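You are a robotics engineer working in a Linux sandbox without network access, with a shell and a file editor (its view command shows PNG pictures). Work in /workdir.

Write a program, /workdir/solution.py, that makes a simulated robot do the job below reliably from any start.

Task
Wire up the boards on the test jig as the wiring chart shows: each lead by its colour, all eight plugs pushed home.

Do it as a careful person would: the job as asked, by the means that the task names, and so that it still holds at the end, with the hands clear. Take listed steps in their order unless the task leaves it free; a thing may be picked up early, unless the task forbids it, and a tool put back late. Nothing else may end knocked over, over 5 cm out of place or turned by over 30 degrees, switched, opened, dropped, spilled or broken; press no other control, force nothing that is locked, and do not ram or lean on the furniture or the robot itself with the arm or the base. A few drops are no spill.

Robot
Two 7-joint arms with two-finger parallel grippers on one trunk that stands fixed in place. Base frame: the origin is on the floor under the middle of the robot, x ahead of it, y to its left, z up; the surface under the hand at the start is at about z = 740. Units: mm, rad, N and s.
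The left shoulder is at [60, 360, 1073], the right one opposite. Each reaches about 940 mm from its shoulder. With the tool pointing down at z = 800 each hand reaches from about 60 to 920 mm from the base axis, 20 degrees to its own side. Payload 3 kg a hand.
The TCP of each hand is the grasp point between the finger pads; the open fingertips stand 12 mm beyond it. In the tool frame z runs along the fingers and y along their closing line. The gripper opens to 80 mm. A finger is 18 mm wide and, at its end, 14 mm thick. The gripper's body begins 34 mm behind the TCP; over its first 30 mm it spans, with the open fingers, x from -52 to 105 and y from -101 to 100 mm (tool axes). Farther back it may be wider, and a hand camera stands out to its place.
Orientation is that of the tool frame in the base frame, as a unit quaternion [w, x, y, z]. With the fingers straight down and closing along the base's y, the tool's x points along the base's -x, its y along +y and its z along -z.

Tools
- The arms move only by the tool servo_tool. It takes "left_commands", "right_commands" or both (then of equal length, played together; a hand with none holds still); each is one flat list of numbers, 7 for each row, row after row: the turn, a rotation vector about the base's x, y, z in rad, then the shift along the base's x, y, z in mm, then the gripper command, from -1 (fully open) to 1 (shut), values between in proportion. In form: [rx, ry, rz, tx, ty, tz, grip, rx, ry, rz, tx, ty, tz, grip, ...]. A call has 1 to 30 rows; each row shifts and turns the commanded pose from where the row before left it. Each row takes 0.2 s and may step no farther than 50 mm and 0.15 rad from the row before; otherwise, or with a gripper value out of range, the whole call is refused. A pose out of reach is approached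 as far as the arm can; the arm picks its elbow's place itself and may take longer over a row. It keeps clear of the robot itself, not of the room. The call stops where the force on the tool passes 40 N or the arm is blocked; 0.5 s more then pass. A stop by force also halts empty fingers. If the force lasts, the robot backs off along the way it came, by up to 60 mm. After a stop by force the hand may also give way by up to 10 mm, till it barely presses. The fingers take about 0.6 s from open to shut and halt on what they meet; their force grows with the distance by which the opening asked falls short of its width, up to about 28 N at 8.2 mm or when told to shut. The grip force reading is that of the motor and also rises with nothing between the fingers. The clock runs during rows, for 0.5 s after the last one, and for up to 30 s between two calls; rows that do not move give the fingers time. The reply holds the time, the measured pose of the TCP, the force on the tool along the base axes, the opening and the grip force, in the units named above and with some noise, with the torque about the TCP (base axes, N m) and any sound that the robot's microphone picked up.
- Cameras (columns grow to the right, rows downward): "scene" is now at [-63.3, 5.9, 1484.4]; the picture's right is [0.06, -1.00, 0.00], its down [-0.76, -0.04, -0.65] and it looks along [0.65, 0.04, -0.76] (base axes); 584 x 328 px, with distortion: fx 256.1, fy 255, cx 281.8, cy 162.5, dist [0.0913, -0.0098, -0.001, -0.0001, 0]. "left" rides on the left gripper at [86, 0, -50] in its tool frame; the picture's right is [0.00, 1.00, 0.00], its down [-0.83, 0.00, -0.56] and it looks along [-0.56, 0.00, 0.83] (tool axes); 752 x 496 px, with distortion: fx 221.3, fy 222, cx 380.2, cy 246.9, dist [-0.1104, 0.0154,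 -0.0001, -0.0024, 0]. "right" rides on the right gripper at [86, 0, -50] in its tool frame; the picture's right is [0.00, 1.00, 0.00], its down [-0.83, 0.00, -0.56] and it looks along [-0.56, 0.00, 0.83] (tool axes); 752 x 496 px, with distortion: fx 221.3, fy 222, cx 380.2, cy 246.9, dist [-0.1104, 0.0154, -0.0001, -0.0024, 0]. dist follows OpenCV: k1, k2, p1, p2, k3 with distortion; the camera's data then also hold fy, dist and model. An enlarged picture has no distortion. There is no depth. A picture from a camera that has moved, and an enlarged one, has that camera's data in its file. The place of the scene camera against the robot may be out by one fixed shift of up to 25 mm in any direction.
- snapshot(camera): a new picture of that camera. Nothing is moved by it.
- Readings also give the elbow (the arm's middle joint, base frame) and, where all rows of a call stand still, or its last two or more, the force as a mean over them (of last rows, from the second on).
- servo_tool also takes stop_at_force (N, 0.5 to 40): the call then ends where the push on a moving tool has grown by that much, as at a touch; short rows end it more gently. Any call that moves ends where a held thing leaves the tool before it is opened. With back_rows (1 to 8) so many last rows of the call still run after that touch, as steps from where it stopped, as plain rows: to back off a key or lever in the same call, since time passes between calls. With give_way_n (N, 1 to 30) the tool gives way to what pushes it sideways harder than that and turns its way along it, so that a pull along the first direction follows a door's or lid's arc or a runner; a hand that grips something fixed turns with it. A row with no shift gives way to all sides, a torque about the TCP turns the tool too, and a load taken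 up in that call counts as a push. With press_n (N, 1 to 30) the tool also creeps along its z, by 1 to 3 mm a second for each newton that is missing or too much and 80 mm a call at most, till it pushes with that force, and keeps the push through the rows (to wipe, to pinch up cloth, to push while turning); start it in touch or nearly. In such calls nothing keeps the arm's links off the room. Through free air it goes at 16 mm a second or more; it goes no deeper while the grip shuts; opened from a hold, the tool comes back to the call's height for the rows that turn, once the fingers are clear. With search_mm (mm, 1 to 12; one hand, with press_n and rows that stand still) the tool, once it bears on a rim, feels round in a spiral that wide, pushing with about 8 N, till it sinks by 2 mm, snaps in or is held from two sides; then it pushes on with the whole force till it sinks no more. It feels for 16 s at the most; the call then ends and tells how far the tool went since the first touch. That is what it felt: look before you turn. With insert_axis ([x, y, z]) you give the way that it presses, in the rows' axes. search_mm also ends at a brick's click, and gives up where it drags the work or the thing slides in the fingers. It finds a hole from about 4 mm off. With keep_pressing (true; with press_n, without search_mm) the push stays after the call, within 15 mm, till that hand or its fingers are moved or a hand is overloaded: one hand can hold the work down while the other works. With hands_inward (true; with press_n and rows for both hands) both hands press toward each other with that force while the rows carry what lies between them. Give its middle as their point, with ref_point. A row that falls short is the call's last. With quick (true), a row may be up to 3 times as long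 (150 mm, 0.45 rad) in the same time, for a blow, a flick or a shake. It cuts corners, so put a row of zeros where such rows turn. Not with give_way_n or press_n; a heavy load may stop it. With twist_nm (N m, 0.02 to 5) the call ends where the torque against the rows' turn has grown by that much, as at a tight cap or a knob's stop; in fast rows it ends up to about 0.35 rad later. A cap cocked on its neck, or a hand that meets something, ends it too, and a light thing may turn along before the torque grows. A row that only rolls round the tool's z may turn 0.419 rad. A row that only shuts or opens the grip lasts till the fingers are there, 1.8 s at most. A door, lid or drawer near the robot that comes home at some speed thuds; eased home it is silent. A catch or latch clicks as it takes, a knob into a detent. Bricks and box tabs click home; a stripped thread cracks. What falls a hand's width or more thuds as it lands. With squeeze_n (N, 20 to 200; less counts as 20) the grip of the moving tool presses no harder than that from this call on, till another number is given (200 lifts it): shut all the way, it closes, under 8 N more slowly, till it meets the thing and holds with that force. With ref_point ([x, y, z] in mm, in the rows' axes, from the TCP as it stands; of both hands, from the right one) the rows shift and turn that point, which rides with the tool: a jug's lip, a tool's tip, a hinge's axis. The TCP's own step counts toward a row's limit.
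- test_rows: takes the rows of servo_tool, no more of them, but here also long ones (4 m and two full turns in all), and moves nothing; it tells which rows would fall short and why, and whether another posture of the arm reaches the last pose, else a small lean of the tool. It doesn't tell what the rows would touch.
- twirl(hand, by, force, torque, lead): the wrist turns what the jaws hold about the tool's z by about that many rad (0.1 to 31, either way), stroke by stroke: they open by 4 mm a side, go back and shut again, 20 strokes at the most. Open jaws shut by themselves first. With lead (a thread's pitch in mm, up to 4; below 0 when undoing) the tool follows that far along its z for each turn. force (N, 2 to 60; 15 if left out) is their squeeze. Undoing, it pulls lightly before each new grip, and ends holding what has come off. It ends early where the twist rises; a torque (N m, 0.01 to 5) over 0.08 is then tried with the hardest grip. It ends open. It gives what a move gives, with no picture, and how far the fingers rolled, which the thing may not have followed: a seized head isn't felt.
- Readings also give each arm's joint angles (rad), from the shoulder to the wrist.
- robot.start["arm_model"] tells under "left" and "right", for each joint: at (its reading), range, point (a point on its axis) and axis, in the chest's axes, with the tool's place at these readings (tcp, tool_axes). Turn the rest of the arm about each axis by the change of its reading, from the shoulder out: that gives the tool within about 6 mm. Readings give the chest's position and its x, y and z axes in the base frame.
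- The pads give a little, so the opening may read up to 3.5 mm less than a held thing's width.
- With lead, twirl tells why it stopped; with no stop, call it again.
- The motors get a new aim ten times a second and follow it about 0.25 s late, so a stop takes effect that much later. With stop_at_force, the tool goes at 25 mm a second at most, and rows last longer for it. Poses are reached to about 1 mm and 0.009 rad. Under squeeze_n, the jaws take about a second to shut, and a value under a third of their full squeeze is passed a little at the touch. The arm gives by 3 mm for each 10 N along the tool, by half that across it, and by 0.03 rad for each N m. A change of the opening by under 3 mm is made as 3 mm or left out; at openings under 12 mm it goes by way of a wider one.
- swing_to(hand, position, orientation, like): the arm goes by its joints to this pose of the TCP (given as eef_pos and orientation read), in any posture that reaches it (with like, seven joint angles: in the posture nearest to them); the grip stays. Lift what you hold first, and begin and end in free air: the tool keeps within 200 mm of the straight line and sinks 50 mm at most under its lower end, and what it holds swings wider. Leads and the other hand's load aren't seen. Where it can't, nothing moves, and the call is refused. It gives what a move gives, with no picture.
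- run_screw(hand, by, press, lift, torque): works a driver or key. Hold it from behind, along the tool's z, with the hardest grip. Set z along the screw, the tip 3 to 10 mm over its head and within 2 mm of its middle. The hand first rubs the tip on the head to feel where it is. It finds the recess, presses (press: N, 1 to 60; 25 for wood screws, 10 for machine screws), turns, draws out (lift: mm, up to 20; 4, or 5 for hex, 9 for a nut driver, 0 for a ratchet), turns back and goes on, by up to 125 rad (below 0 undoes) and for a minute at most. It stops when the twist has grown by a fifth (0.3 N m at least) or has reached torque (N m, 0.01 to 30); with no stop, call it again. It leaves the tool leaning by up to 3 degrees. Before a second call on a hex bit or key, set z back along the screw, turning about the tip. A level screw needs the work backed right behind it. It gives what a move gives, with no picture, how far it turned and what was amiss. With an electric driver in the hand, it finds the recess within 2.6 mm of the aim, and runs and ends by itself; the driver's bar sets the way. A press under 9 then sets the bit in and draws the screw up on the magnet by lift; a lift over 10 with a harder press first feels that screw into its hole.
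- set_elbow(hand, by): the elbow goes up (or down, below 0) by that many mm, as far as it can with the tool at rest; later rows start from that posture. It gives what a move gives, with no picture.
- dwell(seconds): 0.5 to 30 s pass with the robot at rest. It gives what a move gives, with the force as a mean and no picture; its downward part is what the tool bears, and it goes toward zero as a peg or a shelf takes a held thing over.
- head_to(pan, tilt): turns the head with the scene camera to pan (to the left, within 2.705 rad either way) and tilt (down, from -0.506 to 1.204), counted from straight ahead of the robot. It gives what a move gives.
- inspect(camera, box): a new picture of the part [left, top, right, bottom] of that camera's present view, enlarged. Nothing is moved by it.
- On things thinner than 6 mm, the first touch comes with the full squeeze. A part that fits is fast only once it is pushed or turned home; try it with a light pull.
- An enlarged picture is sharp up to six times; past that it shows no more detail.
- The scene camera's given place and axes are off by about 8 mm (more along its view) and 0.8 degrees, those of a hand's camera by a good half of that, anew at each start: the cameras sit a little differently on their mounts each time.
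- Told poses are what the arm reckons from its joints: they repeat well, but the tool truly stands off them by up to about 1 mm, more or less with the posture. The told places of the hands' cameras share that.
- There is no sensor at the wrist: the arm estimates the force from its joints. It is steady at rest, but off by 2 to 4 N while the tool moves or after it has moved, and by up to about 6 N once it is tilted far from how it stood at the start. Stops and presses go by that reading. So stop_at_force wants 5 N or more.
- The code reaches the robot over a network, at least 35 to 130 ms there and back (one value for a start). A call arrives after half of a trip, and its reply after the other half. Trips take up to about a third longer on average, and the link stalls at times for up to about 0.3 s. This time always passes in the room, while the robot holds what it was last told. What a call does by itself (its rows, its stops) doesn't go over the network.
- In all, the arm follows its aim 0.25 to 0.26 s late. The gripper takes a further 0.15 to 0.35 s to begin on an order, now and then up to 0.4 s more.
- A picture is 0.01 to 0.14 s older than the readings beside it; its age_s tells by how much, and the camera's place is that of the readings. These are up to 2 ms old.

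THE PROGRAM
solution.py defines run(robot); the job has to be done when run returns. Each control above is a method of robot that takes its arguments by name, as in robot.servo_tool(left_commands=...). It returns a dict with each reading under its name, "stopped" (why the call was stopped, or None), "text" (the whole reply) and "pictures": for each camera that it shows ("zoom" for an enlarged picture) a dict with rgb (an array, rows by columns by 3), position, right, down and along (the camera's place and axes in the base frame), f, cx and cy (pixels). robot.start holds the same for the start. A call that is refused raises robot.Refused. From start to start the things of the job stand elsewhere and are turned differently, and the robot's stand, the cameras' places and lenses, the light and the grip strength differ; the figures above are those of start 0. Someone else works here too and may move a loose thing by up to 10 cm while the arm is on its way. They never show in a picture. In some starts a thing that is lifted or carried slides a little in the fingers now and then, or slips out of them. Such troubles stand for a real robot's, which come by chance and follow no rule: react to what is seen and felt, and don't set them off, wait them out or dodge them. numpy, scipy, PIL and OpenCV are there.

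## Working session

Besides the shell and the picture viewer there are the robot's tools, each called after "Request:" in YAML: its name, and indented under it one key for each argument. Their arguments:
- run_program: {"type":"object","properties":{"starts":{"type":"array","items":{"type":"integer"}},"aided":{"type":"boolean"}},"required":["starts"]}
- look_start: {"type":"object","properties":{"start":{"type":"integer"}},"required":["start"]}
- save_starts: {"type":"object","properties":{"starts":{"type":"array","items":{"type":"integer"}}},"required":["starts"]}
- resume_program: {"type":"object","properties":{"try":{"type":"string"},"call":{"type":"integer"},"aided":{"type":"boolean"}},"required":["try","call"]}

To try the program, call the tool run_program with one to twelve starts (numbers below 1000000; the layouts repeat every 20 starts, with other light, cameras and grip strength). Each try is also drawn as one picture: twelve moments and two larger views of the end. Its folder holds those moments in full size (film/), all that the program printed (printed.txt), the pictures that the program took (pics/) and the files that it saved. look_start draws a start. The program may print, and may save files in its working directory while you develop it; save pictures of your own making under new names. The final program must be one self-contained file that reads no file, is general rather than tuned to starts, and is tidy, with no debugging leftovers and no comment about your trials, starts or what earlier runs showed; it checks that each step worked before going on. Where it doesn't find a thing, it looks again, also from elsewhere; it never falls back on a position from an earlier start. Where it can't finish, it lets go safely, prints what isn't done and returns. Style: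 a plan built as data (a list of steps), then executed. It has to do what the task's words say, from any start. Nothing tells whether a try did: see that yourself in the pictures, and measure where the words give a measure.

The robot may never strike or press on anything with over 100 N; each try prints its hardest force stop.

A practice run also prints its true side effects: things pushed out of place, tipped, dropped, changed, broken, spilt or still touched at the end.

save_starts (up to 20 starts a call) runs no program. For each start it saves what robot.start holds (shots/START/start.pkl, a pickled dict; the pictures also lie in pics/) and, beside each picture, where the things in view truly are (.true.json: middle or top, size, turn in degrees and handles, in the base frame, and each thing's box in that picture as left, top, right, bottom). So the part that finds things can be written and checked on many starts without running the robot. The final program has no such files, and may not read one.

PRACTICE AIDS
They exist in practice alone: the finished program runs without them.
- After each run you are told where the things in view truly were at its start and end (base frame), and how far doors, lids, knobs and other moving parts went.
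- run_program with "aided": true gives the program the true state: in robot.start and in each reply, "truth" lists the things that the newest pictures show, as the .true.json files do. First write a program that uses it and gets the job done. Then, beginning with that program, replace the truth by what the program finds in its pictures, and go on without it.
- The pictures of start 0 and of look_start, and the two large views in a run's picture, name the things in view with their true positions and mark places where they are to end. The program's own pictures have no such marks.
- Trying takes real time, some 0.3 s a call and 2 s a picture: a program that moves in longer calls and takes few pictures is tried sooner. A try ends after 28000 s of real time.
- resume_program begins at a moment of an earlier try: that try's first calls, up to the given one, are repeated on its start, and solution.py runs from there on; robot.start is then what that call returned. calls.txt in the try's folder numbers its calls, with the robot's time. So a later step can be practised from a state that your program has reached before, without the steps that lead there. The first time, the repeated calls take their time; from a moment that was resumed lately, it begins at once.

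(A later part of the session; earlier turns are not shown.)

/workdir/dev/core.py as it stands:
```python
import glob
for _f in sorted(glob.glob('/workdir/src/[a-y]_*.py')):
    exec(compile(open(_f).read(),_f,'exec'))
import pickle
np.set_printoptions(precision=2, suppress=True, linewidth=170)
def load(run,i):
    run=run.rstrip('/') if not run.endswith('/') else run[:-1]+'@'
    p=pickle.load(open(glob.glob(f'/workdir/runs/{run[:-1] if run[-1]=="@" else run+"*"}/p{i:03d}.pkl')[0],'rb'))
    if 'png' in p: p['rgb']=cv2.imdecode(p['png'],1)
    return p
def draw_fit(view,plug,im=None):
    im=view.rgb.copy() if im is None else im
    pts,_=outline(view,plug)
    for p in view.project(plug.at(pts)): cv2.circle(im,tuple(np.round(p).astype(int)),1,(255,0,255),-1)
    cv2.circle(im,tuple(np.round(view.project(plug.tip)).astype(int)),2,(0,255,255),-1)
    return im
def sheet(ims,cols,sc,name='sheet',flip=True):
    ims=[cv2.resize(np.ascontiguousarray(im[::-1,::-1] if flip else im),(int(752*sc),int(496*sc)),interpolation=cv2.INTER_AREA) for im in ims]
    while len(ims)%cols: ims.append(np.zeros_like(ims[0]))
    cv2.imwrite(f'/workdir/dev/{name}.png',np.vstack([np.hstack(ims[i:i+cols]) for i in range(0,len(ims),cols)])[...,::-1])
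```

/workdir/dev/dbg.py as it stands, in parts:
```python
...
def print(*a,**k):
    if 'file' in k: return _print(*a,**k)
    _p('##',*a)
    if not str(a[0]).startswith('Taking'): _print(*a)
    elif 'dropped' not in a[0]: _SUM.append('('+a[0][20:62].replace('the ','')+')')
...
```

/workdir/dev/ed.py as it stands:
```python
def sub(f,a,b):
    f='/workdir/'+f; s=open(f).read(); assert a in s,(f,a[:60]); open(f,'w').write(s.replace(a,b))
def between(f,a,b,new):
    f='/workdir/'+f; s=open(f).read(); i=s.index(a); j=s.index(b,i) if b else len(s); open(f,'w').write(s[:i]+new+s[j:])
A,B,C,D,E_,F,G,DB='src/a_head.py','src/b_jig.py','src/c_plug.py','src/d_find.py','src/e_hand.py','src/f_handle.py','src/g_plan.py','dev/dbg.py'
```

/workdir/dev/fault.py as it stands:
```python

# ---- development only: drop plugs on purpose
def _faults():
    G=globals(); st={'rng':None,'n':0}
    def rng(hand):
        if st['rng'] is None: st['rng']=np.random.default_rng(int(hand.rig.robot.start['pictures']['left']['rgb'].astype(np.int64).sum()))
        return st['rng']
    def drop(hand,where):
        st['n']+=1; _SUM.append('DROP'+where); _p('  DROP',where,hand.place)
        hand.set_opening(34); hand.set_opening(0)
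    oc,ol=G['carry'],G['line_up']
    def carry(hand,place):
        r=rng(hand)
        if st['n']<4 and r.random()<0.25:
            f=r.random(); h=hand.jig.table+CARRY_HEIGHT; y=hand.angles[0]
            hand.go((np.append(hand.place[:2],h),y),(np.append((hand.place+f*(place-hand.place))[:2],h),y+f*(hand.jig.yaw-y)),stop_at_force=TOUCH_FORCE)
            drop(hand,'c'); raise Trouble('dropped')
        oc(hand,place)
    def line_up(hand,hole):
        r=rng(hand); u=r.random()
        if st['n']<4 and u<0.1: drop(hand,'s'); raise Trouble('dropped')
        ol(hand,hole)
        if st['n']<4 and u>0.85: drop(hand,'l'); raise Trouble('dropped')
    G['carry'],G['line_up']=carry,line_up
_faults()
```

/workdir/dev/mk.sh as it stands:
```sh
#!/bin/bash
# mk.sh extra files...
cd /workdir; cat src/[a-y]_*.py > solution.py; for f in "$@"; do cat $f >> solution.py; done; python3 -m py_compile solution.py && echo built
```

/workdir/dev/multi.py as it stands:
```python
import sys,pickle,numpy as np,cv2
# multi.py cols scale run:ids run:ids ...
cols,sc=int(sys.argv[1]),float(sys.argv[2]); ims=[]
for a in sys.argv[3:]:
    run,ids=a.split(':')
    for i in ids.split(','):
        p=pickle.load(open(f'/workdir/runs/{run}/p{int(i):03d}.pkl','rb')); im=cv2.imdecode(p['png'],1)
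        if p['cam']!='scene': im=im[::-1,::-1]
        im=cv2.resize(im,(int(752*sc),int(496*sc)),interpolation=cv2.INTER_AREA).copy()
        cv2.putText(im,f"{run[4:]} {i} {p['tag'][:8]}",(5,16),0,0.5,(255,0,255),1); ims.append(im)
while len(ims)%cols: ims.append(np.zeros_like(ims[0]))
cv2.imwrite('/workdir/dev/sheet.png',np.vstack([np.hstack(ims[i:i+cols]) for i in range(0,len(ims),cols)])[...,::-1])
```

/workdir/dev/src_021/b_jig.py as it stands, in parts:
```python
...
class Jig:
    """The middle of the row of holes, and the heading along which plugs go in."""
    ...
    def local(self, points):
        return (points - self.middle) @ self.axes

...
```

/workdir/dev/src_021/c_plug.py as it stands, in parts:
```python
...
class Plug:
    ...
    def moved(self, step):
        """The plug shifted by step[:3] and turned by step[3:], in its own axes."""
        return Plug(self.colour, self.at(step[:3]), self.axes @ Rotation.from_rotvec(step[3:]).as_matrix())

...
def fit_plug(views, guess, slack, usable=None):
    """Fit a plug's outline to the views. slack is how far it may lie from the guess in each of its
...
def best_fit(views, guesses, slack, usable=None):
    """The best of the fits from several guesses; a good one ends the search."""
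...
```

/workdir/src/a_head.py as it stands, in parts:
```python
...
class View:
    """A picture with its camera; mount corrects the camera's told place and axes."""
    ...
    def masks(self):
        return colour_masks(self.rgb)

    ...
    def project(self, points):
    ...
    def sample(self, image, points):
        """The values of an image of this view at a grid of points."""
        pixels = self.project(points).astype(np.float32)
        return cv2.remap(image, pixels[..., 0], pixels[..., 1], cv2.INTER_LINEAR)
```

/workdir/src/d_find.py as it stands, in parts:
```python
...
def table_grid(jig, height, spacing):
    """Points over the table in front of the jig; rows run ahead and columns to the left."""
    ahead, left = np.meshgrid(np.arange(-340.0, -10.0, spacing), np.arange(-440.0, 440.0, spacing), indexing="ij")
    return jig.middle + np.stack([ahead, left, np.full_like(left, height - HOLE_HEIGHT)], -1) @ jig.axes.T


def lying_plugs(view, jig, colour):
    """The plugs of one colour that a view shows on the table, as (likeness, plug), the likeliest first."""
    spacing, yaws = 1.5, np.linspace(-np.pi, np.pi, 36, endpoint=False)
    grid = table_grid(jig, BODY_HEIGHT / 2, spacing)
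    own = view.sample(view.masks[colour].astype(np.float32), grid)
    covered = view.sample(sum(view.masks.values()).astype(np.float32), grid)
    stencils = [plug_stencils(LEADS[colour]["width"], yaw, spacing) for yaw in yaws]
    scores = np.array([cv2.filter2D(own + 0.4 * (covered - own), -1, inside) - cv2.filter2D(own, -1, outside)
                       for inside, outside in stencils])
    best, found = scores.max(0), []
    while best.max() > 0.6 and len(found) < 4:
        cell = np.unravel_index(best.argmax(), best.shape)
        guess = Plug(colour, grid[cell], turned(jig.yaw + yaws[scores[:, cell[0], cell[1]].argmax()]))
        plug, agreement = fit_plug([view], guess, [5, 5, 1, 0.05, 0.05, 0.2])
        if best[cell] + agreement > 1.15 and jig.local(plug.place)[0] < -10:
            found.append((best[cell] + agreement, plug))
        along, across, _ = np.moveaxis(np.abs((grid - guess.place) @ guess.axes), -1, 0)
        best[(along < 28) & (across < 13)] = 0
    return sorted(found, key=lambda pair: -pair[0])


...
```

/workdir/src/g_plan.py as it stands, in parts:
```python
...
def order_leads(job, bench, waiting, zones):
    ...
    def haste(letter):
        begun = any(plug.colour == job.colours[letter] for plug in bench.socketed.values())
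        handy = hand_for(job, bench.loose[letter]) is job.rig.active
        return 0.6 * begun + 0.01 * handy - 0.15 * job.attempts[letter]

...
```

Request:
run_program:
  starts: [40,41,42,43,47,48]

```text
start 40: the program ran to its end; ended at 581 s after 380 calls; force stops 0; side effects: none; picture: runs/023_start40/film.png
truly, at the start (base frame, mm): yellow lead middle [549.0, 216.0, 743.0]; yellow plug middle [626.0, 288.0, 747.0], turned -67.0 degrees; yellow plug middle [654.0, 221.0, 747.0], turned -67.0 degrees; orange lead middle [494.0, 133.0, 743.0]; orange plug middle [599.0, 154.0, 747.0], turned -95.0 degrees; orange plug middle [584.0, 85.0, 747.0], turned -98.0 degrees; blue lead middle [494.0, -67.0, 743.0]; blue plug middle [599.0, -75.0, 747.0], turned -115.0 degrees; blue plug middle [569.0, -141.0, 747.0], turned -115.0 degrees; green lead middle [447.0, -214.0, 743.0]; green plug middle [552.0, -196.0, 747.0], turned -100.0 degrees; green plug middle [540.0, -267.0, 747.0], turned -100.0 degrees; wiring chart middle [895.0, -14.0, 873.0], turned -90.0 degrees; cloth middle [599.0, -576.0, 760.0], its own corners [[507.0, -542.0, 753.0], [544.0, -590.0, 741.0], [655.0, -671.0, 743.0], [600.0, -502.0, 741.0]], 23% lying open
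truly, at the end (base frame, mm): yellow lead middle [589.0, 214.0, 758.0]; yellow plug middle [685.0, 274.0, 772.0], turned -90.0 degrees; yellow plug middle [685.0, 154.0, 772.0], turned -90.0 degrees; orange lead middle [587.0, 74.0, 758.0]; orange plug middle [685.0, 104.0, 772.0], turned -90.0 degrees; orange plug middle [685.0, 46.0, 772.0], turned -90.0 degrees; blue lead middle [587.0, -135.0, 757.0]; blue plug middle [684.0, -98.0, 772.0], turned -90.0 degrees; blue plug middle [684.0, -171.0, 772.0], turned -90.0 degrees; green lead middle [601.0, -155.0, 763.0]; green plug middle [687.0, -50.0, 772.0], turned -90.0 degrees; green plug middle [687.0, -261.0, 772.0], turned -90.0 degrees; cloth middle [599.0, -576.0, 760.0], its own corners [[507.0, -542.0, 753.0], [544.0, -590.0, 741.0], [655.0, -671.0, 743.0], [600.0, -502.0, 741.0]], 23% lying open
All eight plugs are home.
~G J DROPc E D DROPc D C A DROPc A DROPs A H J G K ?K ?J ?H ?G ?E ?D ?C ?A | t 578.1 pics 113 elbow 374.0

start 41: the program ran to its end; ended at 542 s after 339 calls; force stops 0; side effects: none; picture: runs/023_start41/film.png
truly, at the start (base frame, mm): yellow lead middle [464.0, 262.0, 743.0]; yellow plug middle [568.0, 244.0, 747.0], turned -120.0 degrees; yellow plug middle [532.0, 181.0, 747.0], turned -120.0 degrees; orange lead middle [475.0, 4.0, 744.0]; orange plug middle [545.0, 83.0, 747.0], turned -61.0 degrees; orange plug middle [579.0, 20.0, 747.0], turned -61.0 degrees; blue lead middle [511.0, -67.0, 743.0]; blue plug middle [611.0, -34.0, 747.0], turned -89.0 degrees; blue plug middle [608.0, -106.0, 747.0], turned -91.0 degrees; green lead middle [530.0, -174.0, 743.0]; green plug middle [632.0, -204.0, 747.0], turned -126.0 degrees; green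 plug middle [590.0, -262.0, 747.0], turned -126.0 degrees
truly, at the end (base frame, mm): yellow lead middle [589.0, 214.0, 758.0]; yellow plug middle [684.0, 274.0, 772.0], turned -90.0 degrees; yellow plug middle [685.0, 154.0, 772.0], turned -90.0 degrees; orange lead middle [587.0, 74.0, 759.0]; orange plug middle [684.0, 104.0, 772.0], turned -90.0 degrees; orange plug middle [684.0, 45.0, 773.0], turned -89.0 degrees; blue lead middle [587.0, -135.0, 758.0]; blue plug middle [684.0, -98.0, 773.0], turned -90.0 degrees; blue plug middle [684.0, -171.0, 772.0], turned -90.0 degrees; green lead middle [601.0, -155.0, 763.0]; green plug middle [687.0, -50.0, 772.0], turned -90.0 degrees; green plug middle [687.0, -261.0, 772.0], turned -90.0 degrees; cloth middle [599.0, -576.0, 760.0], its own corners [[507.0, -542.0, 753.0], [544.0, -590.0, 741.0], [655.0, -671.0, 743.0], [600.0, -502.0, 741.0]], 23% lying open
All eight plugs are home.
~G J H D E C A DROPs A G DROPc G K ?K ?J ?H ?G ?E ?D ?C ?A | t 539.9 pics 103 elbow 374.9

start 42: the program ran to its end; ended at 690 s after 415 calls; force stops 0; side effects: none; picture: runs/023_start42/film.png
truly, at the start (base frame, mm): yellow lead middle [480.0, 251.0, 743.0]; yellow plug middle [580.0, 286.0, 747.0], turned -91.0 degrees; yellow plug middle [579.0, 214.0, 747.0], turned -90.0 degrees; orange lead middle [577.0, 56.0, 743.0]; orange plug middle [660.0, 121.0, 747.0], turned -72.0 degrees; orange plug middle [682.0, 52.0, 747.0], turned -72.0 degrees; blue lead middle [541.0, -35.0, 743.0]; blue plug middle [643.0, -7.0, 747.0], turned -95.0 degrees; blue plug middle [636.0, -79.0, 747.0], turned -95.0 degrees; green lead middle [542.0, -160.0, 743.0]; green plug middle [644.0, -127.0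, 747.0], turned -91.0 degrees; green plug middle [642.0, -199.0, 747.0], turned -91.0 degrees; wiring chart middle [947.0, 49.0, 873.0], turned -92.0 degrees
truly, at the end (base frame, mm): yellow lead middle [634.0, 250.0, 751.0]; yellow plug middle [726.0, 318.0, 747.0], turned -75.0 degrees; yellow plug middle [735.0, 204.0, 772.0], turned -90.0 degrees; orange lead middle [637.0, 124.0, 758.0]; orange plug middle [734.0, 153.0, 773.0], turned -88.0 degrees; orange plug middle [735.0, 96.0, 772.0], turned -90.0 degrees; blue lead middle [637.0, -85.0, 757.0]; blue plug middle [734.0, -48.0, 772.0], turned -90.0 degrees; blue plug middle [734.0, -121.0, 772.0], turned -90.0 degrees; green lead middle [651.0, -105.0, 763.0]; green plug middle [737.0, 0.0, 772.0], turned -90.0 degrees; green plug middle [737.0, -211.0, 772.0], turned -90.0 degrees; cloth middle [649.0, -526.0, 760.0], its own corners [[557.0, -492.0, 753.0], [594.0, -540.0, 741.0], [705.0, -621.0, 743.0], [650.0, -452.0, 741.0]], 23% lying open
Not done: yellow in A
~G J DROPc A DROPc D E C A DROPl A (yellow plug has moved) A (yellow plug has moved) A (yellow plug has moved) A (yellow plug has moved) J H G K DROPc K A (yellow plug has moved) ?C ?D ?E ?G ?H ?J ?K | t 687.0 pics 130 elbow 393.1

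start 43: the program ran to its end; ended at 779 s after 447 calls; force stops 0; side effects: none; picture: runs/023_start43/film.png
truly, at the start (base frame, mm): yellow lead middle [548.0, 162.0, 743.0]; yellow plug middle [635.0, 222.0, 747.0], turned -75.0 degrees; yellow plug middle [653.0, 152.0, 747.0], turned -75.0 degrees; orange lead middle [601.0, 37.0, 743.0]; orange plug middle [680.0, 106.0, 747.0], turned -69.0 degrees; orange plug middle [706.0, 39.0, 747.0], turned -69.0 degrees; blue lead middle [594.0, -104.0, 743.0]; blue plug middle [674.0, -36.0, 747.0], turned -70.0 degrees; blue plug middle [699.0, -103.0, 747.0], turned -70.0 degrees; green lead middle [530.0, -231.0, 743.0]; green plug middle [634.0, -204.0, 747.0], turned -95.0 degrees; green plug middle [627.0, -276.0, 747.0], turned -95.0 degrees; cloth middle [649.0, -576.0, 760.0], its own corners [[557.0, -542.0, 753.0], [594.0, -590.0, 741.0], [705.0, -671.0, 743.0], [650.0, -502.0, 741.0]], 23% lying open
truly, at the end (base frame, mm): yellow lead middle [639.0, 214.0, 758.0]; yellow plug middle [735.0, 274.0, 772.0], turned -90.0 degrees; yellow plug middle [735.0, 154.0, 772.0], turned -90.0 degrees; orange lead middle [632.0, 78.0, 751.0]; orange plug middle [734.0, 103.0, 773.0], turned -89.0 degrees; orange plug middle [726.0, 51.0, 747.0], turned -84.0 degrees; blue lead middle [641.0, -148.0, 756.0]; blue plug middle [734.0, -97.0, 773.0], turned -92.0 degrees; blue plug middle [734.0, -172.0, 772.0], turned -89.0 degrees; green lead middle [652.0, -156.0, 761.0]; green plug middle [737.0, -50.0, 772.0], turned -90.0 degrees; green plug middle [737.0, -261.0, 772.0], turned -90.0 degrees; cloth middle [649.0, -576.0, 760.0], its own corners [[557.0, -542.0, 753.0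], [594.0, -590.0, 741.0], [705.0, -671.0, 743.0], [650.0, -502.0, 741.0]], 23% lying open
Not done: orange in E
~G J H DROPl H (blue plug sits askew in fingers) H miss E DROPc C A DROPc A D E DROPl E (orange plug has moved) E (orange plug has moved) E (orange plug has moved) E (orange plug has moved) G K E (orange plug has moved) ?A ?C ?D ?G ?H ?J ?K | t 776.7 pics 141 elbow 375.0

start 47: the program ran to its end; ended at 606 s after 384 calls; force stops 0; side effects: none; picture: runs/023_start47/film.png
truly, at the start (base frame, mm): yellow lead middle [591.0, 201.0, 744.0]; yellow plug middle [664.0, 276.0, 747.0], turned -64.0 degrees; yellow plug middle [696.0, 211.0, 747.0], turned -64.0 degrees; orange lead middle [568.0, 150.0, 744.0]; orange plug middle [674.0, 156.0, 747.0], turned -106.0 degrees; orange plug middle [653.0, 87.0, 747.0], turned -106.0 degrees; blue lead middle [556.0, 10.0, 743.0]; blue plug middle [656.0, -21.0, 747.0], turned -127.0 degrees; blue plug middle [613.0, -78.0, 747.0], turned -127.0 degrees; green lead middle [489.0, -189.0, 743.0]; green plug middle [596.0, -179.0, 747.0], turned -105.0 degrees; green plug middle [577.0, -249.0, 747.0], turned -105.0 degrees
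truly, at the end (base frame, mm): yellow lead middle [642.0, 196.0, 760.0]; yellow plug middle [735.0, 274.0, 772.0], turned -90.0 degrees; yellow plug middle [735.0, 154.0, 772.0], turned -90.0 degrees; orange lead middle [642.0, 97.0, 758.0]; orange plug middle [735.0, 104.0, 772.0], turned -90.0 degrees; orange plug middle [735.0, 46.0, 772.0], turned -90.0 degrees; blue lead middle [637.0, -136.0, 757.0]; blue plug middle [735.0, -98.0, 772.0], turned -90.0 degrees; blue plug middle [735.0, -171.0, 772.0], turned -90.0 degrees; green lead middle [651.0, -155.0, 763.0]; green plug middle [737.0, -50.0, 772.0], turned -90.0 degrees; green plug middle [737.0, -261.0, 772.0], turned -90.0 degrees; cloth middle [649.0, -576.0, 760.0], its own corners [[557.0, -542.0, 753.0], [594.0, -590.0, 741.0], [705.0, -671.0, 743.0], [650.0, -502.0, 741.0]], 23% lying open
All eight plugs are home.
~G J H DROPc H DROPc H E DROPc D E C DROPl C A G K ?K ?J ?H ?G ?E ?D ?C ?A | t 603.2 pics 116 elbow 372.2

start 48: the program ran to its end; ended at 570 s after 384 calls; force stops 0; side effects: none; picture: runs/023_start48/film.png
truly, at the start (base frame, mm): yellow lead middle [440.0, 248.0, 743.0]; yellow plug middle [545.0, 263.0, 747.0], turned -102.0 degrees; yellow plug middle [530.0, 192.0, 747.0], turned -102.0 degrees; orange lead middle [537.0, 9.0, 743.0]; orange plug middle [608.0, 86.0, 747.0], turned -62.0 degrees; orange plug middle [642.0, 23.0, 747.0], turned -62.0 degrees; blue lead middle [552.0, -123.0, 743.0]; blue plug middle [644.0, -70.0, 747.0], turned -80.0 degrees; blue plug middle [656.0, -141.0, 747.0], turned -80.0 degrees; green lead middle [531.0, -287.0, 743.0]; green plug middle [601.0, -206.0, 747.0], turned -60.0 degrees; green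 plug middle [636.0, -268.0, 747.0], turned -60.0 degrees; cloth middle [599.0, -576.0, 760.0], its own corners [[507.0, -542.0, 753.0], [544.0, -590.0, 741.0], [655.0, -671.0, 743.0], [600.0, -502.0, 741.0]], 23% lying open
truly, at the end (base frame, mm): yellow lead middle [589.0, 213.0, 758.0]; yellow plug middle [684.0, 273.0, 773.0], turned -89.0 degrees; yellow plug middle [685.0, 154.0, 772.0], turned -90.0 degrees; orange lead middle [587.0, 75.0, 758.0]; orange plug middle [685.0, 104.0, 772.0], turned -90.0 degrees; orange plug middle [685.0, 46.0, 772.0], turned -90.0 degrees; blue lead middle [587.0, -135.0, 757.0]; blue plug middle [684.0, -98.0, 772.0], turned -90.0 degrees; blue plug middle [684.0, -171.0, 772.0], turned -90.0 degrees; green lead middle [601.0, -156.0, 763.0]; green plug middle [687.0, -50.0, 772.0], turned -90.0 degrees; green plug middle [687.0, -261.0, 772.0], turned -90.0 degrees; cloth middle [599.0, -576.0, 760.0], its own corners [[507.0, -542.0, 753.0], [544.0, -590.0, 741.0], [655.0, -671.0, 743.0], [600.0, -502.0, 741.0]], 23% lying open
All eight plugs are home.
~G J H D DROPs E D C A DROPs A DROPc A DROPs A G K ?K ?J ?H ?G ?E ?D ?C ?A | t 568.0 pics 115 elbow 354.0
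```

```bash
cd /workdir/dev && grep -n -B9 "has moved" ../runs/023_start42/log.txt | cut -c1-150 | head -12;  grep -n -B9 "has moved" ../runs/023_start43/log.txt | cut -c1-150 | head -12; grep -n -B14 -A3 "push False" ../runs/023_start43/log.txt | cut -c1-330
```

```text
146-  [pic 57 left survey call 198 t 315.7]
147-  [pic 58 left survey call 199 t 315.7]
148-  survey CDE {'A': ([-23.0, 262.0], -163), 'H': ([-106.0, -64.0], -4), 'J': ([-92.0, -132.0], 3), 'G': ([-212.0, -197.0], 24), 'K': ([-149.0, -256
149-  plan plAl plJr plHr plGr plKr maAl maCl maDl maEl maGr maHr maJr maKr
150-STEP plug_in A left yellow [726.6 317.6 746.1] y-163 p2 [689.5 325.6 746.5] call 199
151-  [pic 59 left look_from_both_sides call 201 t 325.7]
152-  [pic 60 left look_from_both_sides call 203 t 327.5]
153-    fit yellow [726.6 316.8 746.4] y-165 p-0 0.68
154-  [pic 61 left hover call 205 t 330.4]
155:## Taking stock again: the yellow plug has moved
156-  [pic 62 left survey call 208 t 337.1]
157-  [pic 63 left survey call 209 t 337.1]
240-  [pic 87 left survey call 308 t 531.6]
241-  [pic 88 left survey call 309 t 531.6]
242-  survey ACDHJ {'E': ([-23.0, 45.0], -174), 'G': ([-180.0, -226.0], 13), 'K': ([-128.0, -283.0], 12)}
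243-  plan plEl plGr plKr maAl maCl maDl maEl maGr maHr maJr maKr
244-STEP plug_in E left orange [727.1  51.6 747.8] y-174 p1 [689.9  46.9 748.2] call 309
245-  [pic 89 left look_from_both_sides call 311 t 541.8]
246-  [pic 90 left look_from_both_sides call 313 t 543.5]
247-    fit orange [726.6  51.9 748.1] y-174 p-0 0.68
248-  [pic 91 left hover call 315 t 546.6]
249:## Taking stock again: the orange plug has moved
250-  [pic 92 left survey call 318 t 553.4]
251-  [pic 93 left survey call 319 t 553.4]
103-  [pic 44 left hover call 137 t 216.9]
104-    hover blue [ 695.4 -115.1  750.9] y-102 p-0 [1.9 3.9 0.  1.  2.9 0.  6.6 3.5 5.6 2.6 0.  1.1] False
105-    took (2.5, 7.0) 0.2 [ 695.6 -116.6  758.5] 20.2
106-  [pic 45 left sight_held call 144 t 232.1]
107-    fit blue [699.9 -97.2 771. ] y0 p-1 0.94
108-    held [-3.2  0.6 -8.8] pitch -12.8
109-    hole off [-0.   0.1  0.3]
110-  [pic 46 left sight_held call 146 t 233.6]
111-    fit blue [712.7 -97.3 774.2] y1 p4 0.77
112-    held [-3.1  1.1 -8.4] pitch -8.5
113-    lined up [-4.3 -0.7  0.4]
114-  [call 149 left [733.8, -98.6, 785.3] F [-4.0, -0.5, -1.6] open 20.2 ['the left tool went since the first touch: [5.6, 2.7, 4.1]', 'stopped in row 2 (left hand): it sank and bears again, or is held from two sides; the commanded pose is now th'] ]
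115-  [call 150 left [734.0, -98.3, 785.2] F [-9.2, -0.4, -6.4] open 20.2 ['the left tool went since the first touch: [0.2, 0.3, -0.1]'] ]
116-  [call 151 left [734.3, -98.1, 785.4] F [1.4, -7.1, -3.8] open 20.2 ['the left tool went since the first touch: [0.3, 0.1, 0.2]'] ]
117:    push False blue [6.  0.1 2.2]
118-  [pic 47 left sight_held call 154 t 281.9]
119-    fit blue [698.8 -98.1 771.7] y-0 p-4 0.92
120-    held [-4.2  0.6 -9.3] pitch -12.2
```

```bash
cd /workdir/dev && python3 multi.py 4 0.45 023_start42:57,59,60,61 023_start43:87,89,90,91 023_start43:40,42,44,46
```

```text
(no output)
```

View /workdir/dev/sheet.png

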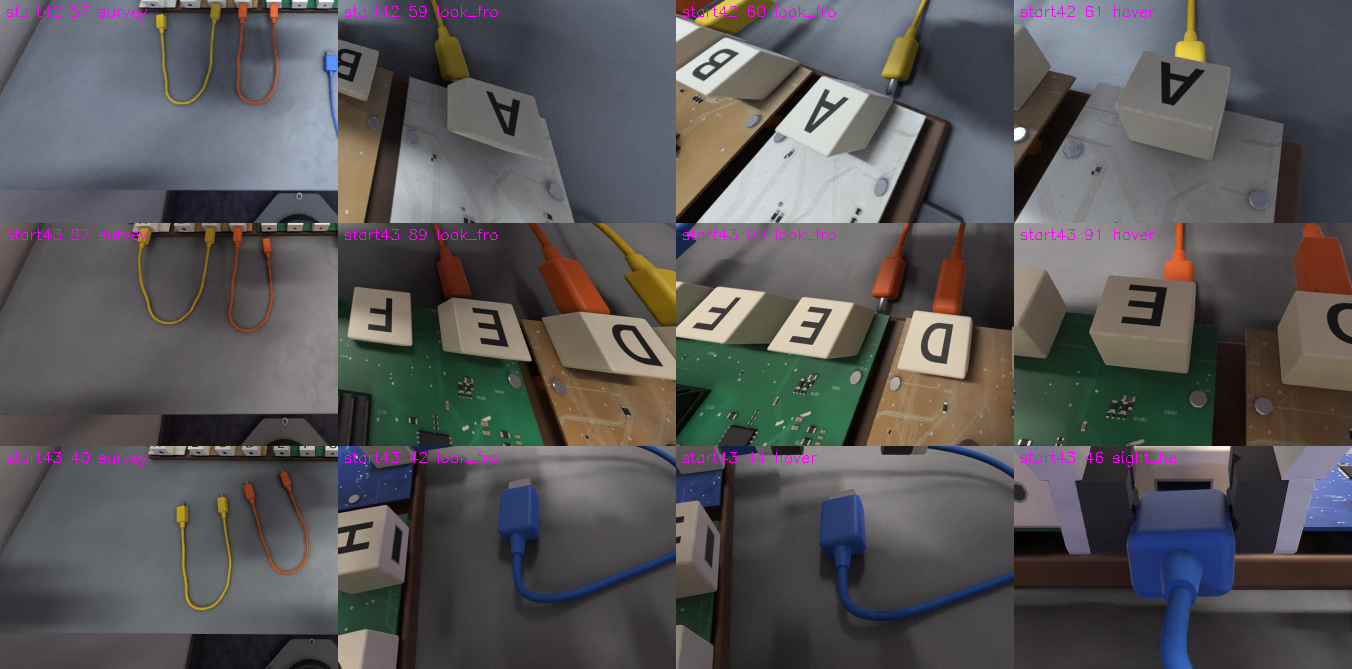

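```bash
cd /workdir/dev && cat > t14.py <<'EOF'
exec(open('/workdir/dev/core.py').read())
for run,i,c in (('023_start42/',57,'yellow'),('023_start43/',87,'orange'),('022_start53/',79,'green'),('022_start53/',78,'green')):
    p=load(run,i); v=View(p,p['mount']); j=Jig(*p['jig'])
    print(run,p['tag'],[(round(s,2),j.local(q.place).round(),round(np.degrees(q.yaw))) for s,q in lying_plugs(v,j,c)])
EOF
python3 t14.py; cat > e8.py <<'EOF'
exec(open('ed.py').read())
sub(D,'''    scores = np.array([cv2.filter2D(own + 0.4 * (covered - own), -1, inside) - cv2.filter2D(own, -1, outside)
                       for inside, outside in stencils])
''','''    scores = np.array([cv2.filter2D(own + 0.4 * (covered - own), -1, inside, borderType=cv2.BORDER_CONSTANT)
                       - cv2.filter2D(own, -1, outside, borderType=cv2.BORDER_CONSTANT) for inside, outside in stencils])
''')
sub(D,'''        plug, agreement = fit_plug([view], guess, [5, 5, 1, 0.05, 0.05, 0.2])
''','''        plug, agreement = best_fit([view], [guess, guess.moved([0, 0, 0, 0, 0, np.pi])], [5, 5, 1, 0.05, 0.05, 0.2])
''')
EOF
python3 e8.py; python3 t14.py
```

```text
023_start42/ survey [(np.float32(1.64), array([-23., 262., -25.]), -163)]
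023_start43/ survey [(np.float32(1.6), array([-23.,  45., -25.]), -174)]
022_start53/ survey [(np.float32(1.5), array([ -52., -264.,  -25.]), -47)]
022_start53/ survey []
023_start42/ survey [(np.float32(1.84), array([-23., 262., -25.]), 17)]
023_start43/ survey [(np.float32(1.72), array([-23.,  45., -25.]), 7)]
022_start53/ survey [(np.float32(1.61), array([ -52., -264.,  -25.]), 133)]
022_start53/ survey []
```

```bash
cd /workdir/dev && cat > t15.py <<'EOF'
exec(open('/workdir/dev/core.py').read())
p=load('022_start53/',79); v=View(p,p['mount']); j=Jig(*p['jig'])
q=lying_plugs(v,j,'green')[0][1]; ims=[]
for g in (q,q.moved([0,0,0,0,0,np.pi])):
    f,a=fit_plug([v],g,[5,5,1,.05,.05,.2]); print(a,np.degrees(f.yaw),f.place)
    c=v.project(f.place).astype(int); im=draw_fit(v,f)
    im=cv2.copyMakeBorder(im,60,60,90,90,0); ims.append(im[c[1]:c[1]+120,c[0]:c[0]+180])
m=cv2.copyMakeBorder(np.dstack([v.masks['green'].astype(np.uint8)*255]*3),60,60,90,90,0); ims.append(m[c[1]:c[1]+120,c[0]:c[0]+180]); ims.append(v.rgb)
sheet(ims,4,0.45)
EOF
python3 t15.py; grep -n -A6 "K': (\[-52" ../runs/022_start53/log.txt | cut -c1-150
```

```text
0.44715447154471544 132.92827957624215 [ 747.4  -257.4   746.41]
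0.626984126984127 -46.84436873175577 [ 747.64 -257.54  746.42]
223:  survey ACDEHJG {'K': ([-52.0, -264.0], -48)}
224-  plan plKr maKr maJr maHr maGr maEl maDl maCl maAl
225-STEP plug_in K right green [ 747.1 -257.8  746.9] y-48 p-1 [ 739.1 -263.5  747.2] call 293
226-  [pic 85 right look_from_both_sides call 295 t 512.5]
227-  [pic 86 right look_from_both_sides call 297 t 514.2]
228-    fit green [ 747.9 -256.9  747.4] y-47 p0 1.00
229-  [pic 87 right hover call 299 t 516.4]
```

View /workdir/dev/sheet.png

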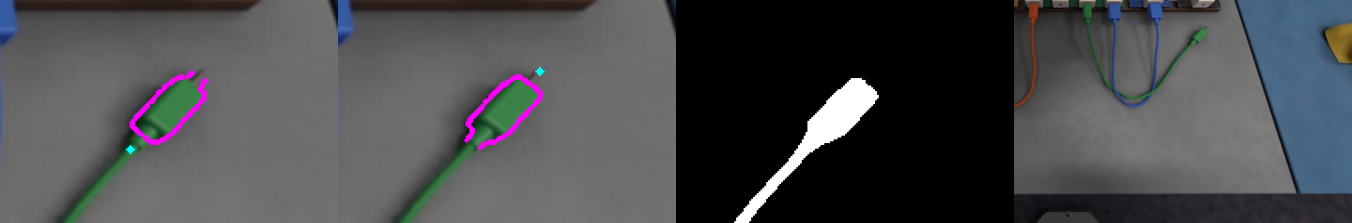

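```bash
cd /workdir/dev && cat > e9.py <<'EOF'
exec(open('ed.py').read())
sub(D,'''        plug, agreement = best_fit([view], [guess, guess.moved([0, 0, 0, 0, 0, np.pi])], [5, 5, 1, 0.05, 0.05, 0.2])
''','''        plug, agreement = fit_plug([view], guess, [5, 5, 1, 0.05, 0.05, 0.2])
''')
EOF
python3 e9.py; python3 t14.py; cat > t16.py <<'EOF'
exec(open('/workdir/dev/core.py').read())
ims=[]
for run,i,c in (('023_start42/',57,'yellow'),('023_start43/',87,'orange')):
    p=load(run,i); v=View(p,p['mount']); j=Jig(*p['jig']); g=table_grid(j,7,1.5)
    ims+=[v.sample(v.rgb,g)[-110:,280:520],v.sample(np.dstack([v.masks[c].astype(np.uint8)*255]*3),g)[-110:,280:520]]
sheet(ims,4,0.45)
EOF
python3 t16.py
```

```text
023_start42/ survey [(np.float32(1.84), array([-23., 262., -25.]), 17)]
023_start43/ survey [(np.float32(1.72), array([-23.,  45., -25.]), 7)]
022_start53/ survey [(np.float32(1.5), array([ -52., -264.,  -25.]), -47)]
022_start53/ survey []
```

View /workdir/dev/sheet.png

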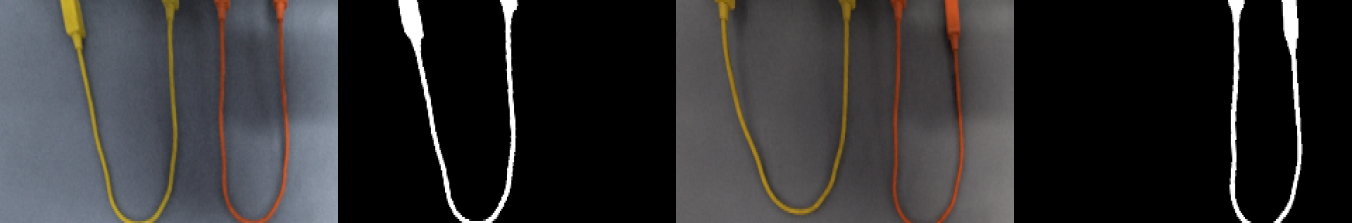

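```bash
cd /workdir/dev && cat > e10.py <<'EOF'
exec(open('ed.py').read())
sub(G,"- 0.15 * job.attempts[letter]","- 0.3 * max(job.attempts[letter] - 2, 0)")
EOF
python3 e10.py; ./mk.sh dev/dbg.py dev/fault.py
```

```text
built
```

Request:
run_program:
  starts: [49,50,71,52,54,58,62,77]

```text
start 49: the program ran to its end; ended at 602 s after 393 calls; force stops 0; side effects: none; picture: runs/024_start49/film.png
truly, at the start (base frame, mm): yellow lead middle [482.0, 308.0, 743.0]; yellow plug middle [581.0, 274.0, 747.0], turned -129.0 degrees; yellow plug middle [536.0, 218.0, 747.0], turned -129.0 degrees; orange lead middle [555.0, 143.0, 743.0]; orange plug middle [656.0, 173.0, 747.0], turned -93.0 degrees; orange plug middle [651.0, 101.0, 747.0], turned -93.0 degrees; blue lead middle [520.0, 50.0, 743.0]; blue plug middle [623.0, 30.0, 747.0], turned -121.0 degrees; blue plug middle [586.0, -31.0, 747.0], turned -121.0 degrees; green lead middle [457.0, -150.0, 743.0]; green plug middle [553.0, -102.0, 747.0], turned -83.0 degrees; green plug middle [562.0, -173.0, 747.0], turned -83.0 degrees; cloth middle [599.0, -526.0, 760.0], its own corners [[507.0, -492.0, 753.0], [544.0, -540.0, 741.0], [655.0, -621.0, 743.0], [600.0, -452.0, 741.0]], 23% lying open
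truly, at the end (base frame, mm): yellow lead middle [589.0, 264.0, 758.0]; yellow plug middle [685.0, 324.0, 772.0], turned -90.0 degrees; yellow plug middle [684.0, 204.0, 773.0], turned -91.0 degrees; orange lead middle [587.0, 126.0, 758.0]; orange plug middle [685.0, 154.0, 772.0], turned -90.0 degrees; orange plug middle [685.0, 96.0, 772.0], turned -90.0 degrees; blue lead middle [614.0, -46.0, 760.0]; blue plug middle [684.0, -49.0, 772.0], turned -90.0 degrees; blue plug middle [684.0, -121.0, 772.0], turned -90.0 degrees; green lead middle [603.0, -106.0, 758.0]; green plug middle [687.0, 0.0, 772.0], turned -89.0 degrees; green plug middle [687.0, -211.0, 772.0], turned -90.0 degrees; cloth middle [599.0, -526.0, 760.0], its own corners [[507.0, -492.0, 753.0], [544.0, -540.0, 741.0], [655.0, -621.0, 743.0], [600.0, -452.0, 741.0]], 23% lying open
All eight plugs are home.
~G J H G DROPl K DROPl G DROPc E DROPs D E C A G K ?K ?J ?H ?G ?E ?D ?C ?A | t 599.7 pics 117 elbow 358.9

start 50: the program ran to its end; ended at 549 s after 344 calls; force stops 0; side effects: none; picture: runs/024_start50/film.png
truly, at the start (base frame, mm): yellow lead middle [454.0, 268.0, 743.0]; yellow plug middle [559.0, 262.0, 747.0], turned -113.0 degrees; yellow plug middle [531.0, 196.0, 747.0], turned -113.0 degrees; orange lead middle [538.0, 83.0, 743.0]; orange plug middle [634.0, 125.0, 747.0], turned -87.0 degrees; orange plug middle [638.0, 53.0, 747.0], turned -87.0 degrees; blue lead middle [522.0, -122.0, 743.0]; blue plug middle [589.0, -49.0, 747.0], turned -54.0 degrees; blue plug middle [631.0, -107.0, 747.0], turned -54.0 degrees; green lead middle [427.0, -201.0, 743.0]; green plug middle [529.0, -168.0, 747.0], turned -91.0 degrees; green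 plug middle [527.0, -240.0, 747.0], turned -91.0 degrees; cloth middle [599.0, -576.0, 760.0], its own corners [[507.0, -542.0, 753.0], [544.0, -590.0, 741.0], [655.0, -671.0, 743.0], [600.0, -502.0, 741.0]], 23% lying open; wiring chart middle [900.0, 81.0, 873.0], turned -90.0 degrees
truly, at the end (base frame, mm): yellow lead middle [589.0, 215.0, 758.0]; yellow plug middle [684.0, 274.0, 773.0], turned -91.0 degrees; yellow plug middle [684.0, 154.0, 772.0], turned -90.0 degrees; orange lead middle [587.0, 75.0, 758.0]; orange plug middle [685.0, 104.0, 772.0], turned -90.0 degrees; orange plug middle [685.0, 46.0, 772.0], turned -90.0 degrees; blue lead middle [589.0, -120.0, 757.0]; blue plug middle [684.0, -98.0, 772.0], turned -90.0 degrees; blue plug middle [684.0, -171.0, 772.0], turned -90.0 degrees; green lead middle [602.0, -156.0, 762.0]; green plug middle [687.0, -50.0, 772.0], turned -90.0 degrees; green plug middle [687.0, -261.0, 772.0], turned -90.0 degrees; cloth middle [599.0, -576.0, 760.0], its own corners [[507.0, -542.0, 753.0], [544.0, -590.0, 741.0], [655.0, -671.0, 743.0], [600.0, -502.0, 741.0]], 23% lying open
All eight plugs are home.
~G J DROPs H J K G E D C A DROPl A ?A ?C ?D ?E ?G ?H ?J ?K | t 546.6 pics 105 elbow 362.2

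start 71: the program ran to its end; ended at 626 s after 412 calls; force stops 0; side effects: none; picture: runs/024_start71/film.png
truly, at the start (base frame, mm): yellow lead middle [475.0, 169.0, 744.0]; yellow plug middle [549.0, 244.0, 747.0], turned -64.0 degrees; yellow plug middle [579.0, 179.0, 747.0], turned -65.0 degrees; orange lead middle [557.0, 177.0, 743.0]; orange plug middle [651.0, 224.0, 747.0], turned -84.0 degrees; orange plug middle [659.0, 152.0, 747.0], turned -84.0 degrees; blue lead middle [537.0, -11.0, 743.0]; blue plug middle [642.0, -19.0, 747.0], turned -115.0 degrees; blue plug middle [611.0, -85.0, 747.0], turned -115.0 degrees; green lead middle [539.0, -190.0, 743.0]; green plug middle [646.0, -187.0, 747.0], turned -108.0 degrees; green plug middle [624.0, -255.0, 747.0], turned -108.0 degrees
truly, at the end (base frame, mm): yellow lead middle [589.0, 213.0, 758.0]; yellow plug middle [684.0, 274.0, 773.0], turned -90.0 degrees; yellow plug middle [685.0, 154.0, 772.0], turned -90.0 degrees; orange lead middle [587.0, 75.0, 756.0]; orange plug middle [685.0, 104.0, 772.0], turned -90.0 degrees; orange plug middle [684.0, 46.0, 771.0], turned -89.0 degrees; blue lead middle [587.0, -135.0, 756.0]; blue plug middle [684.0, -98.0, 771.0], turned -89.0 degrees; blue plug middle [684.0, -171.0, 773.0], turned -90.0 degrees; green lead middle [601.0, -156.0, 762.0]; green plug middle [687.0, -50.0, 772.0], turned -90.0 degrees; green plug middle [687.0, -261.0, 772.0], turned -90.0 degrees; cloth middle [599.0, -576.0, 760.0], its own corners [[507.0, -542.0, 753.0], [544.0, -590.0, 741.0], [655.0, -671.0, 743.0], [600.0, -502.0, 741.0]], 23% lying open
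All eight plugs are home.
~G J H G DROPs G DROPl ~C E DROPc E D DROPl D C A G K ?K ?J ?H ?G ?E ?D ?C ?A | t 623.5 pics 122 elbow 364.9

start 52: the program ran to its end; ended at 606 s after 412 calls; force stops 0; side effects: none; picture: runs/024_start52/film.png
truly, at the start (base frame, mm): yellow lead middle [621.0, 193.0, 743.0]; yellow plug middle [680.0, 279.0, 747.0], turned -54.0 degrees; yellow plug middle [722.0, 222.0, 747.0], turned -54.0 degrees; orange lead middle [595.0, 157.0, 744.0]; orange plug middle [700.0, 174.0, 747.0], turned -101.0 degrees; orange plug middle [683.0, 103.0, 747.0], turned -97.0 degrees; blue lead middle [639.0, -71.0, 743.0]; blue plug middle [724.0, -9.0, 747.0], turned -74.0 degrees; blue plug middle [744.0, -78.0, 747.0], turned -74.0 degrees; green lead middle [601.0, -171.0, 743.0]; green plug middle [707.0, -184.0, 747.0], turned -117.0 degrees; green plug middle [675.0, -249.0, 747.0], turned -117.0 degrees
truly, at the end (base frame, mm): yellow lead middle [689.0, 263.0, 757.0]; yellow plug middle [784.0, 324.0, 772.0], turned -90.0 degrees; yellow plug middle [785.0, 204.0, 772.0], turned -90.0 degrees; orange lead middle [687.0, 125.0, 758.0]; orange plug middle [784.0, 154.0, 772.0], turned -91.0 degrees; orange plug middle [785.0, 96.0, 772.0], turned -90.0 degrees; blue lead middle [687.0, -84.0, 757.0]; blue plug middle [784.0, -48.0, 772.0], turned -90.0 degrees; blue plug middle [784.0, -121.0, 772.0], turned -90.0 degrees; green lead middle [701.0, -106.0, 763.0]; green plug middle [787.0, 0.0, 772.0], turned -90.0 degrees; green plug middle [787.0, -211.0, 772.0], turned -90.0 degrees; cloth middle [699.0, -526.0, 760.0], its own corners [[607.0, -492.0, 753.0], [644.0, -540.0, 741.0], [755.0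, -621.0, 743.0], [700.0, -452.0, 741.0]], 23% lying open
All eight plugs are home.
J H G DROPc G K DROPc K E DROPc D E DROPl E C A ?A ?C ?D ?E ?G ?H ?J POP ?K ?J ?H ?G ?E ?D ?C ?A | t 602.7 pics 128 elbow 364.0

start 54: the program ran to its end; ended at 531 s after 353 calls; force stops 0; side effects: none; picture: runs/024_start54/film.png
truly, at the start (base frame, mm): yellow lead middle [548.0, 239.0, 743.0]; yellow plug middle [641.0, 290.0, 747.0], turned -81.0 degrees; yellow plug middle [652.0, 219.0, 747.0], turned -81.0 degrees; orange lead middle [566.0, 120.0, 743.0]; orange plug middle [668.0, 94.0, 747.0], turned -124.0 degrees; orange plug middle [628.0, 34.0, 747.0], turned -124.0 degrees; blue lead middle [534.0, -85.0, 743.0]; blue plug middle [636.0, -59.0, 747.0], turned -96.0 degrees; blue plug middle [629.0, -131.0, 747.0], turned -96.0 degrees; green lead middle [509.0, -256.0, 743.0]; green plug middle [597.0, -195.0, 747.0], turned -74.0 degrees; green plug middle [616.0, -264.0, 747.0], turned -74.0 degrees
truly, at the end (base frame, mm): yellow lead middle [639.0, 214.0, 757.0]; yellow plug middle [735.0, 274.0, 772.0], turned -90.0 degrees; yellow plug middle [735.0, 154.0, 772.0], turned -90.0 degrees; orange lead middle [637.0, 73.0, 758.0]; orange plug middle [735.0, 104.0, 772.0], turned -90.0 degrees; orange plug middle [734.0, 45.0, 772.0], turned -88.0 degrees; blue lead middle [637.0, -135.0, 757.0]; blue plug middle [734.0, -98.0, 772.0], turned -90.0 degrees; blue plug middle [734.0, -171.0, 772.0], turned -90.0 degrees; green lead middle [651.0, -155.0, 763.0]; green plug middle [737.0, -50.0, 772.0], turned -90.0 degrees; green plug middle [737.0, -261.0, 772.0], turned -90.0 degrees; cloth middle [649.0, -576.0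, 760.0], its own corners [[557.0, -542.0, 753.0], [594.0, -590.0, 741.0], [705.0, -671.0, 743.0], [650.0, -502.0, 741.0]], 23% lying open
All eight plugs are home.
~G DROPc J H DROPc H DROPc H DROPc H G K E D C A ?A ?C ?D ?E ?G ?H ?J ?K | t 528.9 pics 107 elbow 371.2

start 58: the program ran to its end; ended at 582 s after 377 calls; force stops 0; side effects: none; picture: runs/024_start58/film.png
truly, at the start (base frame, mm): yellow lead middle [547.0, 281.0, 743.0]; yellow plug middle [642.0, 326.0, 747.0], turned -84.0 degrees; yellow plug middle [649.0, 254.0, 747.0], turned -84.0 degrees; orange lead middle [552.0, 61.0, 743.0]; orange plug middle [650.0, 101.0, 747.0], turned -88.0 degrees; orange plug middle [653.0, 29.0, 747.0], turned -88.0 degrees; blue lead middle [546.0, -32.0, 743.0]; blue plug middle [650.0, -17.0, 747.0], turned -102.0 degrees; blue plug middle [636.0, -88.0, 747.0], turned -102.0 degrees; green lead middle [500.0, -194.0, 743.0]; green plug middle [605.0, -174.0, 747.0], turned -99.0 degrees; green plug middle [594.0, -245.0, 747.0], turned -99.0 degrees; cloth middle [599.0, -576.0, 760.0], its own corners [[507.0, -542.0, 753.0], [543.0, -591.0, 741.0], [655.0, -672.0, 743.0], [599.0, -502.0, 741.0]], 23% lying open; wiring chart middle [891.0, 57.0, 873.0], turned -90.0 degrees
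truly, at the end (base frame, mm): yellow lead middle [589.0, 212.0, 758.0]; yellow plug middle [684.0, 273.0, 773.0], turned -89.0 degrees; yellow plug middle [685.0, 153.0, 772.0], turned -90.0 degrees; orange lead middle [587.0, 74.0, 757.0]; orange plug middle [685.0, 103.0, 772.0], turned -90.0 degrees; orange plug middle [685.0, 45.0, 772.0], turned -90.0 degrees; blue lead middle [587.0, -135.0, 758.0]; blue plug middle [684.0, -98.0, 773.0], turned -90.0 degrees; blue plug middle [684.0, -172.0, 772.0], turned -90.0 degrees; green lead middle [601.0, -155.0, 763.0]; green plug middle [687.0, -51.0, 772.0], turned -90.0 degrees; green plug middle [687.0, -261.0, 772.0], turned -90.0 degrees; cloth middle [599.0, -576.0, 760.0], its own corners [[507.0, -542.0, 753.0], [543.0, -591.0, 741.0], [655.0, -672.0, 743.0], [599.0, -502.0, 741.0]], 23% lying open
All eight plugs are home.
~G J H E D DROPc D DROPs D DROPc D DROPc D C A G K ?K ?J ?H ?G ?E ?D ?C ?A | t 579.7 pics 113 elbow 374.0

start 62: the program ran to its end; ended at 642 s after 410 calls; force stops 0; side effects: none; picture: runs/024_start62/film.png
truly, at the start (base frame, mm): yellow lead middle [480.0, 251.0, 743.0]; yellow plug middle [580.0, 286.0, 747.0], turned -91.0 degrees; yellow plug middle [579.0, 214.0, 747.0], turned -91.0 degrees; orange lead middle [577.0, 56.0, 743.0]; orange plug middle [660.0, 121.0, 747.0], turned -72.0 degrees; orange plug middle [682.0, 52.0, 747.0], turned -72.0 degrees; blue lead middle [541.0, -35.0, 743.0]; blue plug middle [643.0, -8.0, 747.0], turned -95.0 degrees; blue plug middle [636.0, -79.0, 747.0], turned -95.0 degrees; green lead middle [542.0, -160.0, 743.0]; green plug middle [644.0, -127.0, 747.0], turned -91.0 degrees; green plug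 middle [642.0, -199.0, 747.0], turned -91.0 degrees; cloth middle [649.0, -526.0, 760.0], its own corners [[557.0, -492.0, 753.0], [593.0, -541.0, 741.0], [705.0, -622.0, 743.0], [649.0, -452.0, 741.0]], 23% lying open
truly, at the end (base frame, mm): yellow lead middle [639.0, 264.0, 757.0]; yellow plug middle [735.0, 323.0, 772.0], turned -90.0 degrees; yellow plug middle [735.0, 204.0, 772.0], turned -90.0 degrees; orange lead middle [637.0, 125.0, 758.0]; orange plug middle [734.0, 154.0, 773.0], turned -90.0 degrees; orange plug middle [735.0, 95.0, 772.0], turned -90.0 degrees; blue lead middle [637.0, -86.0, 757.0]; blue plug middle [734.0, -48.0, 772.0], turned -90.0 degrees; blue plug middle [734.0, -122.0, 772.0], turned -90.0 degrees; green lead middle [651.0, -106.0, 762.0]; green plug middle [737.0, -1.0, 772.0], turned -90.0 degrees; green plug middle [737.0, -211.0, 772.0], turned -91.0 degrees; cloth middle [649.0, -526.0, 760.0], its own corners [[557.0, -492.0, 753.0], [593.0, -541.0, 741.0], [705.0, -622.0, 743.0], [649.0, -452.0, 741.0]], 23% lying open
All eight plugs are home.
~G J H DROPc H DROPl H (right hand was stopped: stopped in row) H C DROPc A C D DROPl D E G K ?K ?J ?H ?G ?E ?D ?C ?A | t 639.4 pics 121 elbow 372.0

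start 77: the program ran to its end; ended at 457 s after 297 calls; force stops 0; side effects: none; picture: runs/024_start77/film.png
truly, at the start (base frame, mm): yellow lead middle [473.0, 266.0, 743.0]; yellow plug middle [573.0, 296.0, 747.0], turned -93.0 degrees; yellow plug middle [569.0, 224.0, 747.0], turned -93.0 degrees; orange lead middle [454.0, 12.0, 743.0]; orange plug middle [538.0, 76.0, 747.0], turned -73.0 degrees; orange plug middle [560.0, 7.0, 747.0], turned -72.0 degrees; blue lead middle [544.0, 16.0, 743.0]; blue plug middle [647.0, -3.0, 747.0], turned -121.0 degrees; blue plug middle [611.0, -65.0, 747.0], turned -121.0 degrees; green lead middle [446.0, -221.0, 743.0]; green plug middle [546.0, -182.0, 747.0], turned -88.0 degrees; green plug middle [548.0, -254.0, 747.0], turned -88.0 degrees; wiring chart middle [893.0, -23.0, 873.0], turned -90.0 degrees
truly, at the end (base frame, mm): yellow lead middle [589.0, 214.0, 758.0]; yellow plug middle [684.0, 274.0, 773.0], turned -90.0 degrees; yellow plug middle [685.0, 154.0, 772.0], turned -90.0 degrees; orange lead middle [587.0, 76.0, 759.0]; orange plug middle [685.0, 104.0, 772.0], turned -90.0 degrees; orange plug middle [685.0, 46.0, 772.0], turned -90.0 degrees; blue lead middle [587.0, -135.0, 757.0]; blue plug middle [684.0, -98.0, 772.0], turned -90.0 degrees; blue plug middle [684.0, -171.0, 772.0], turned -90.0 degrees; green lead middle [601.0, -155.0, 763.0]; green plug middle [687.0, -50.0, 772.0], turned -90.0 degrees; green plug middle [687.0, -261.0, 772.0], turned -90.0 degrees; cloth middle [599.0, -576.0, 760.0], its own corners [[507.0, -542.0, 753.0], [544.0, -590.0, 741.0], [655.0, -671.0, 743.0], [600.0, -502.0, 741.0]], 23% lying open
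All eight plugs are home.
D E C A ~G J H G K ?K ?J ?H ?G ?E ?D ?C ?A | t 454.3 pics 92 elbow 373.2
```

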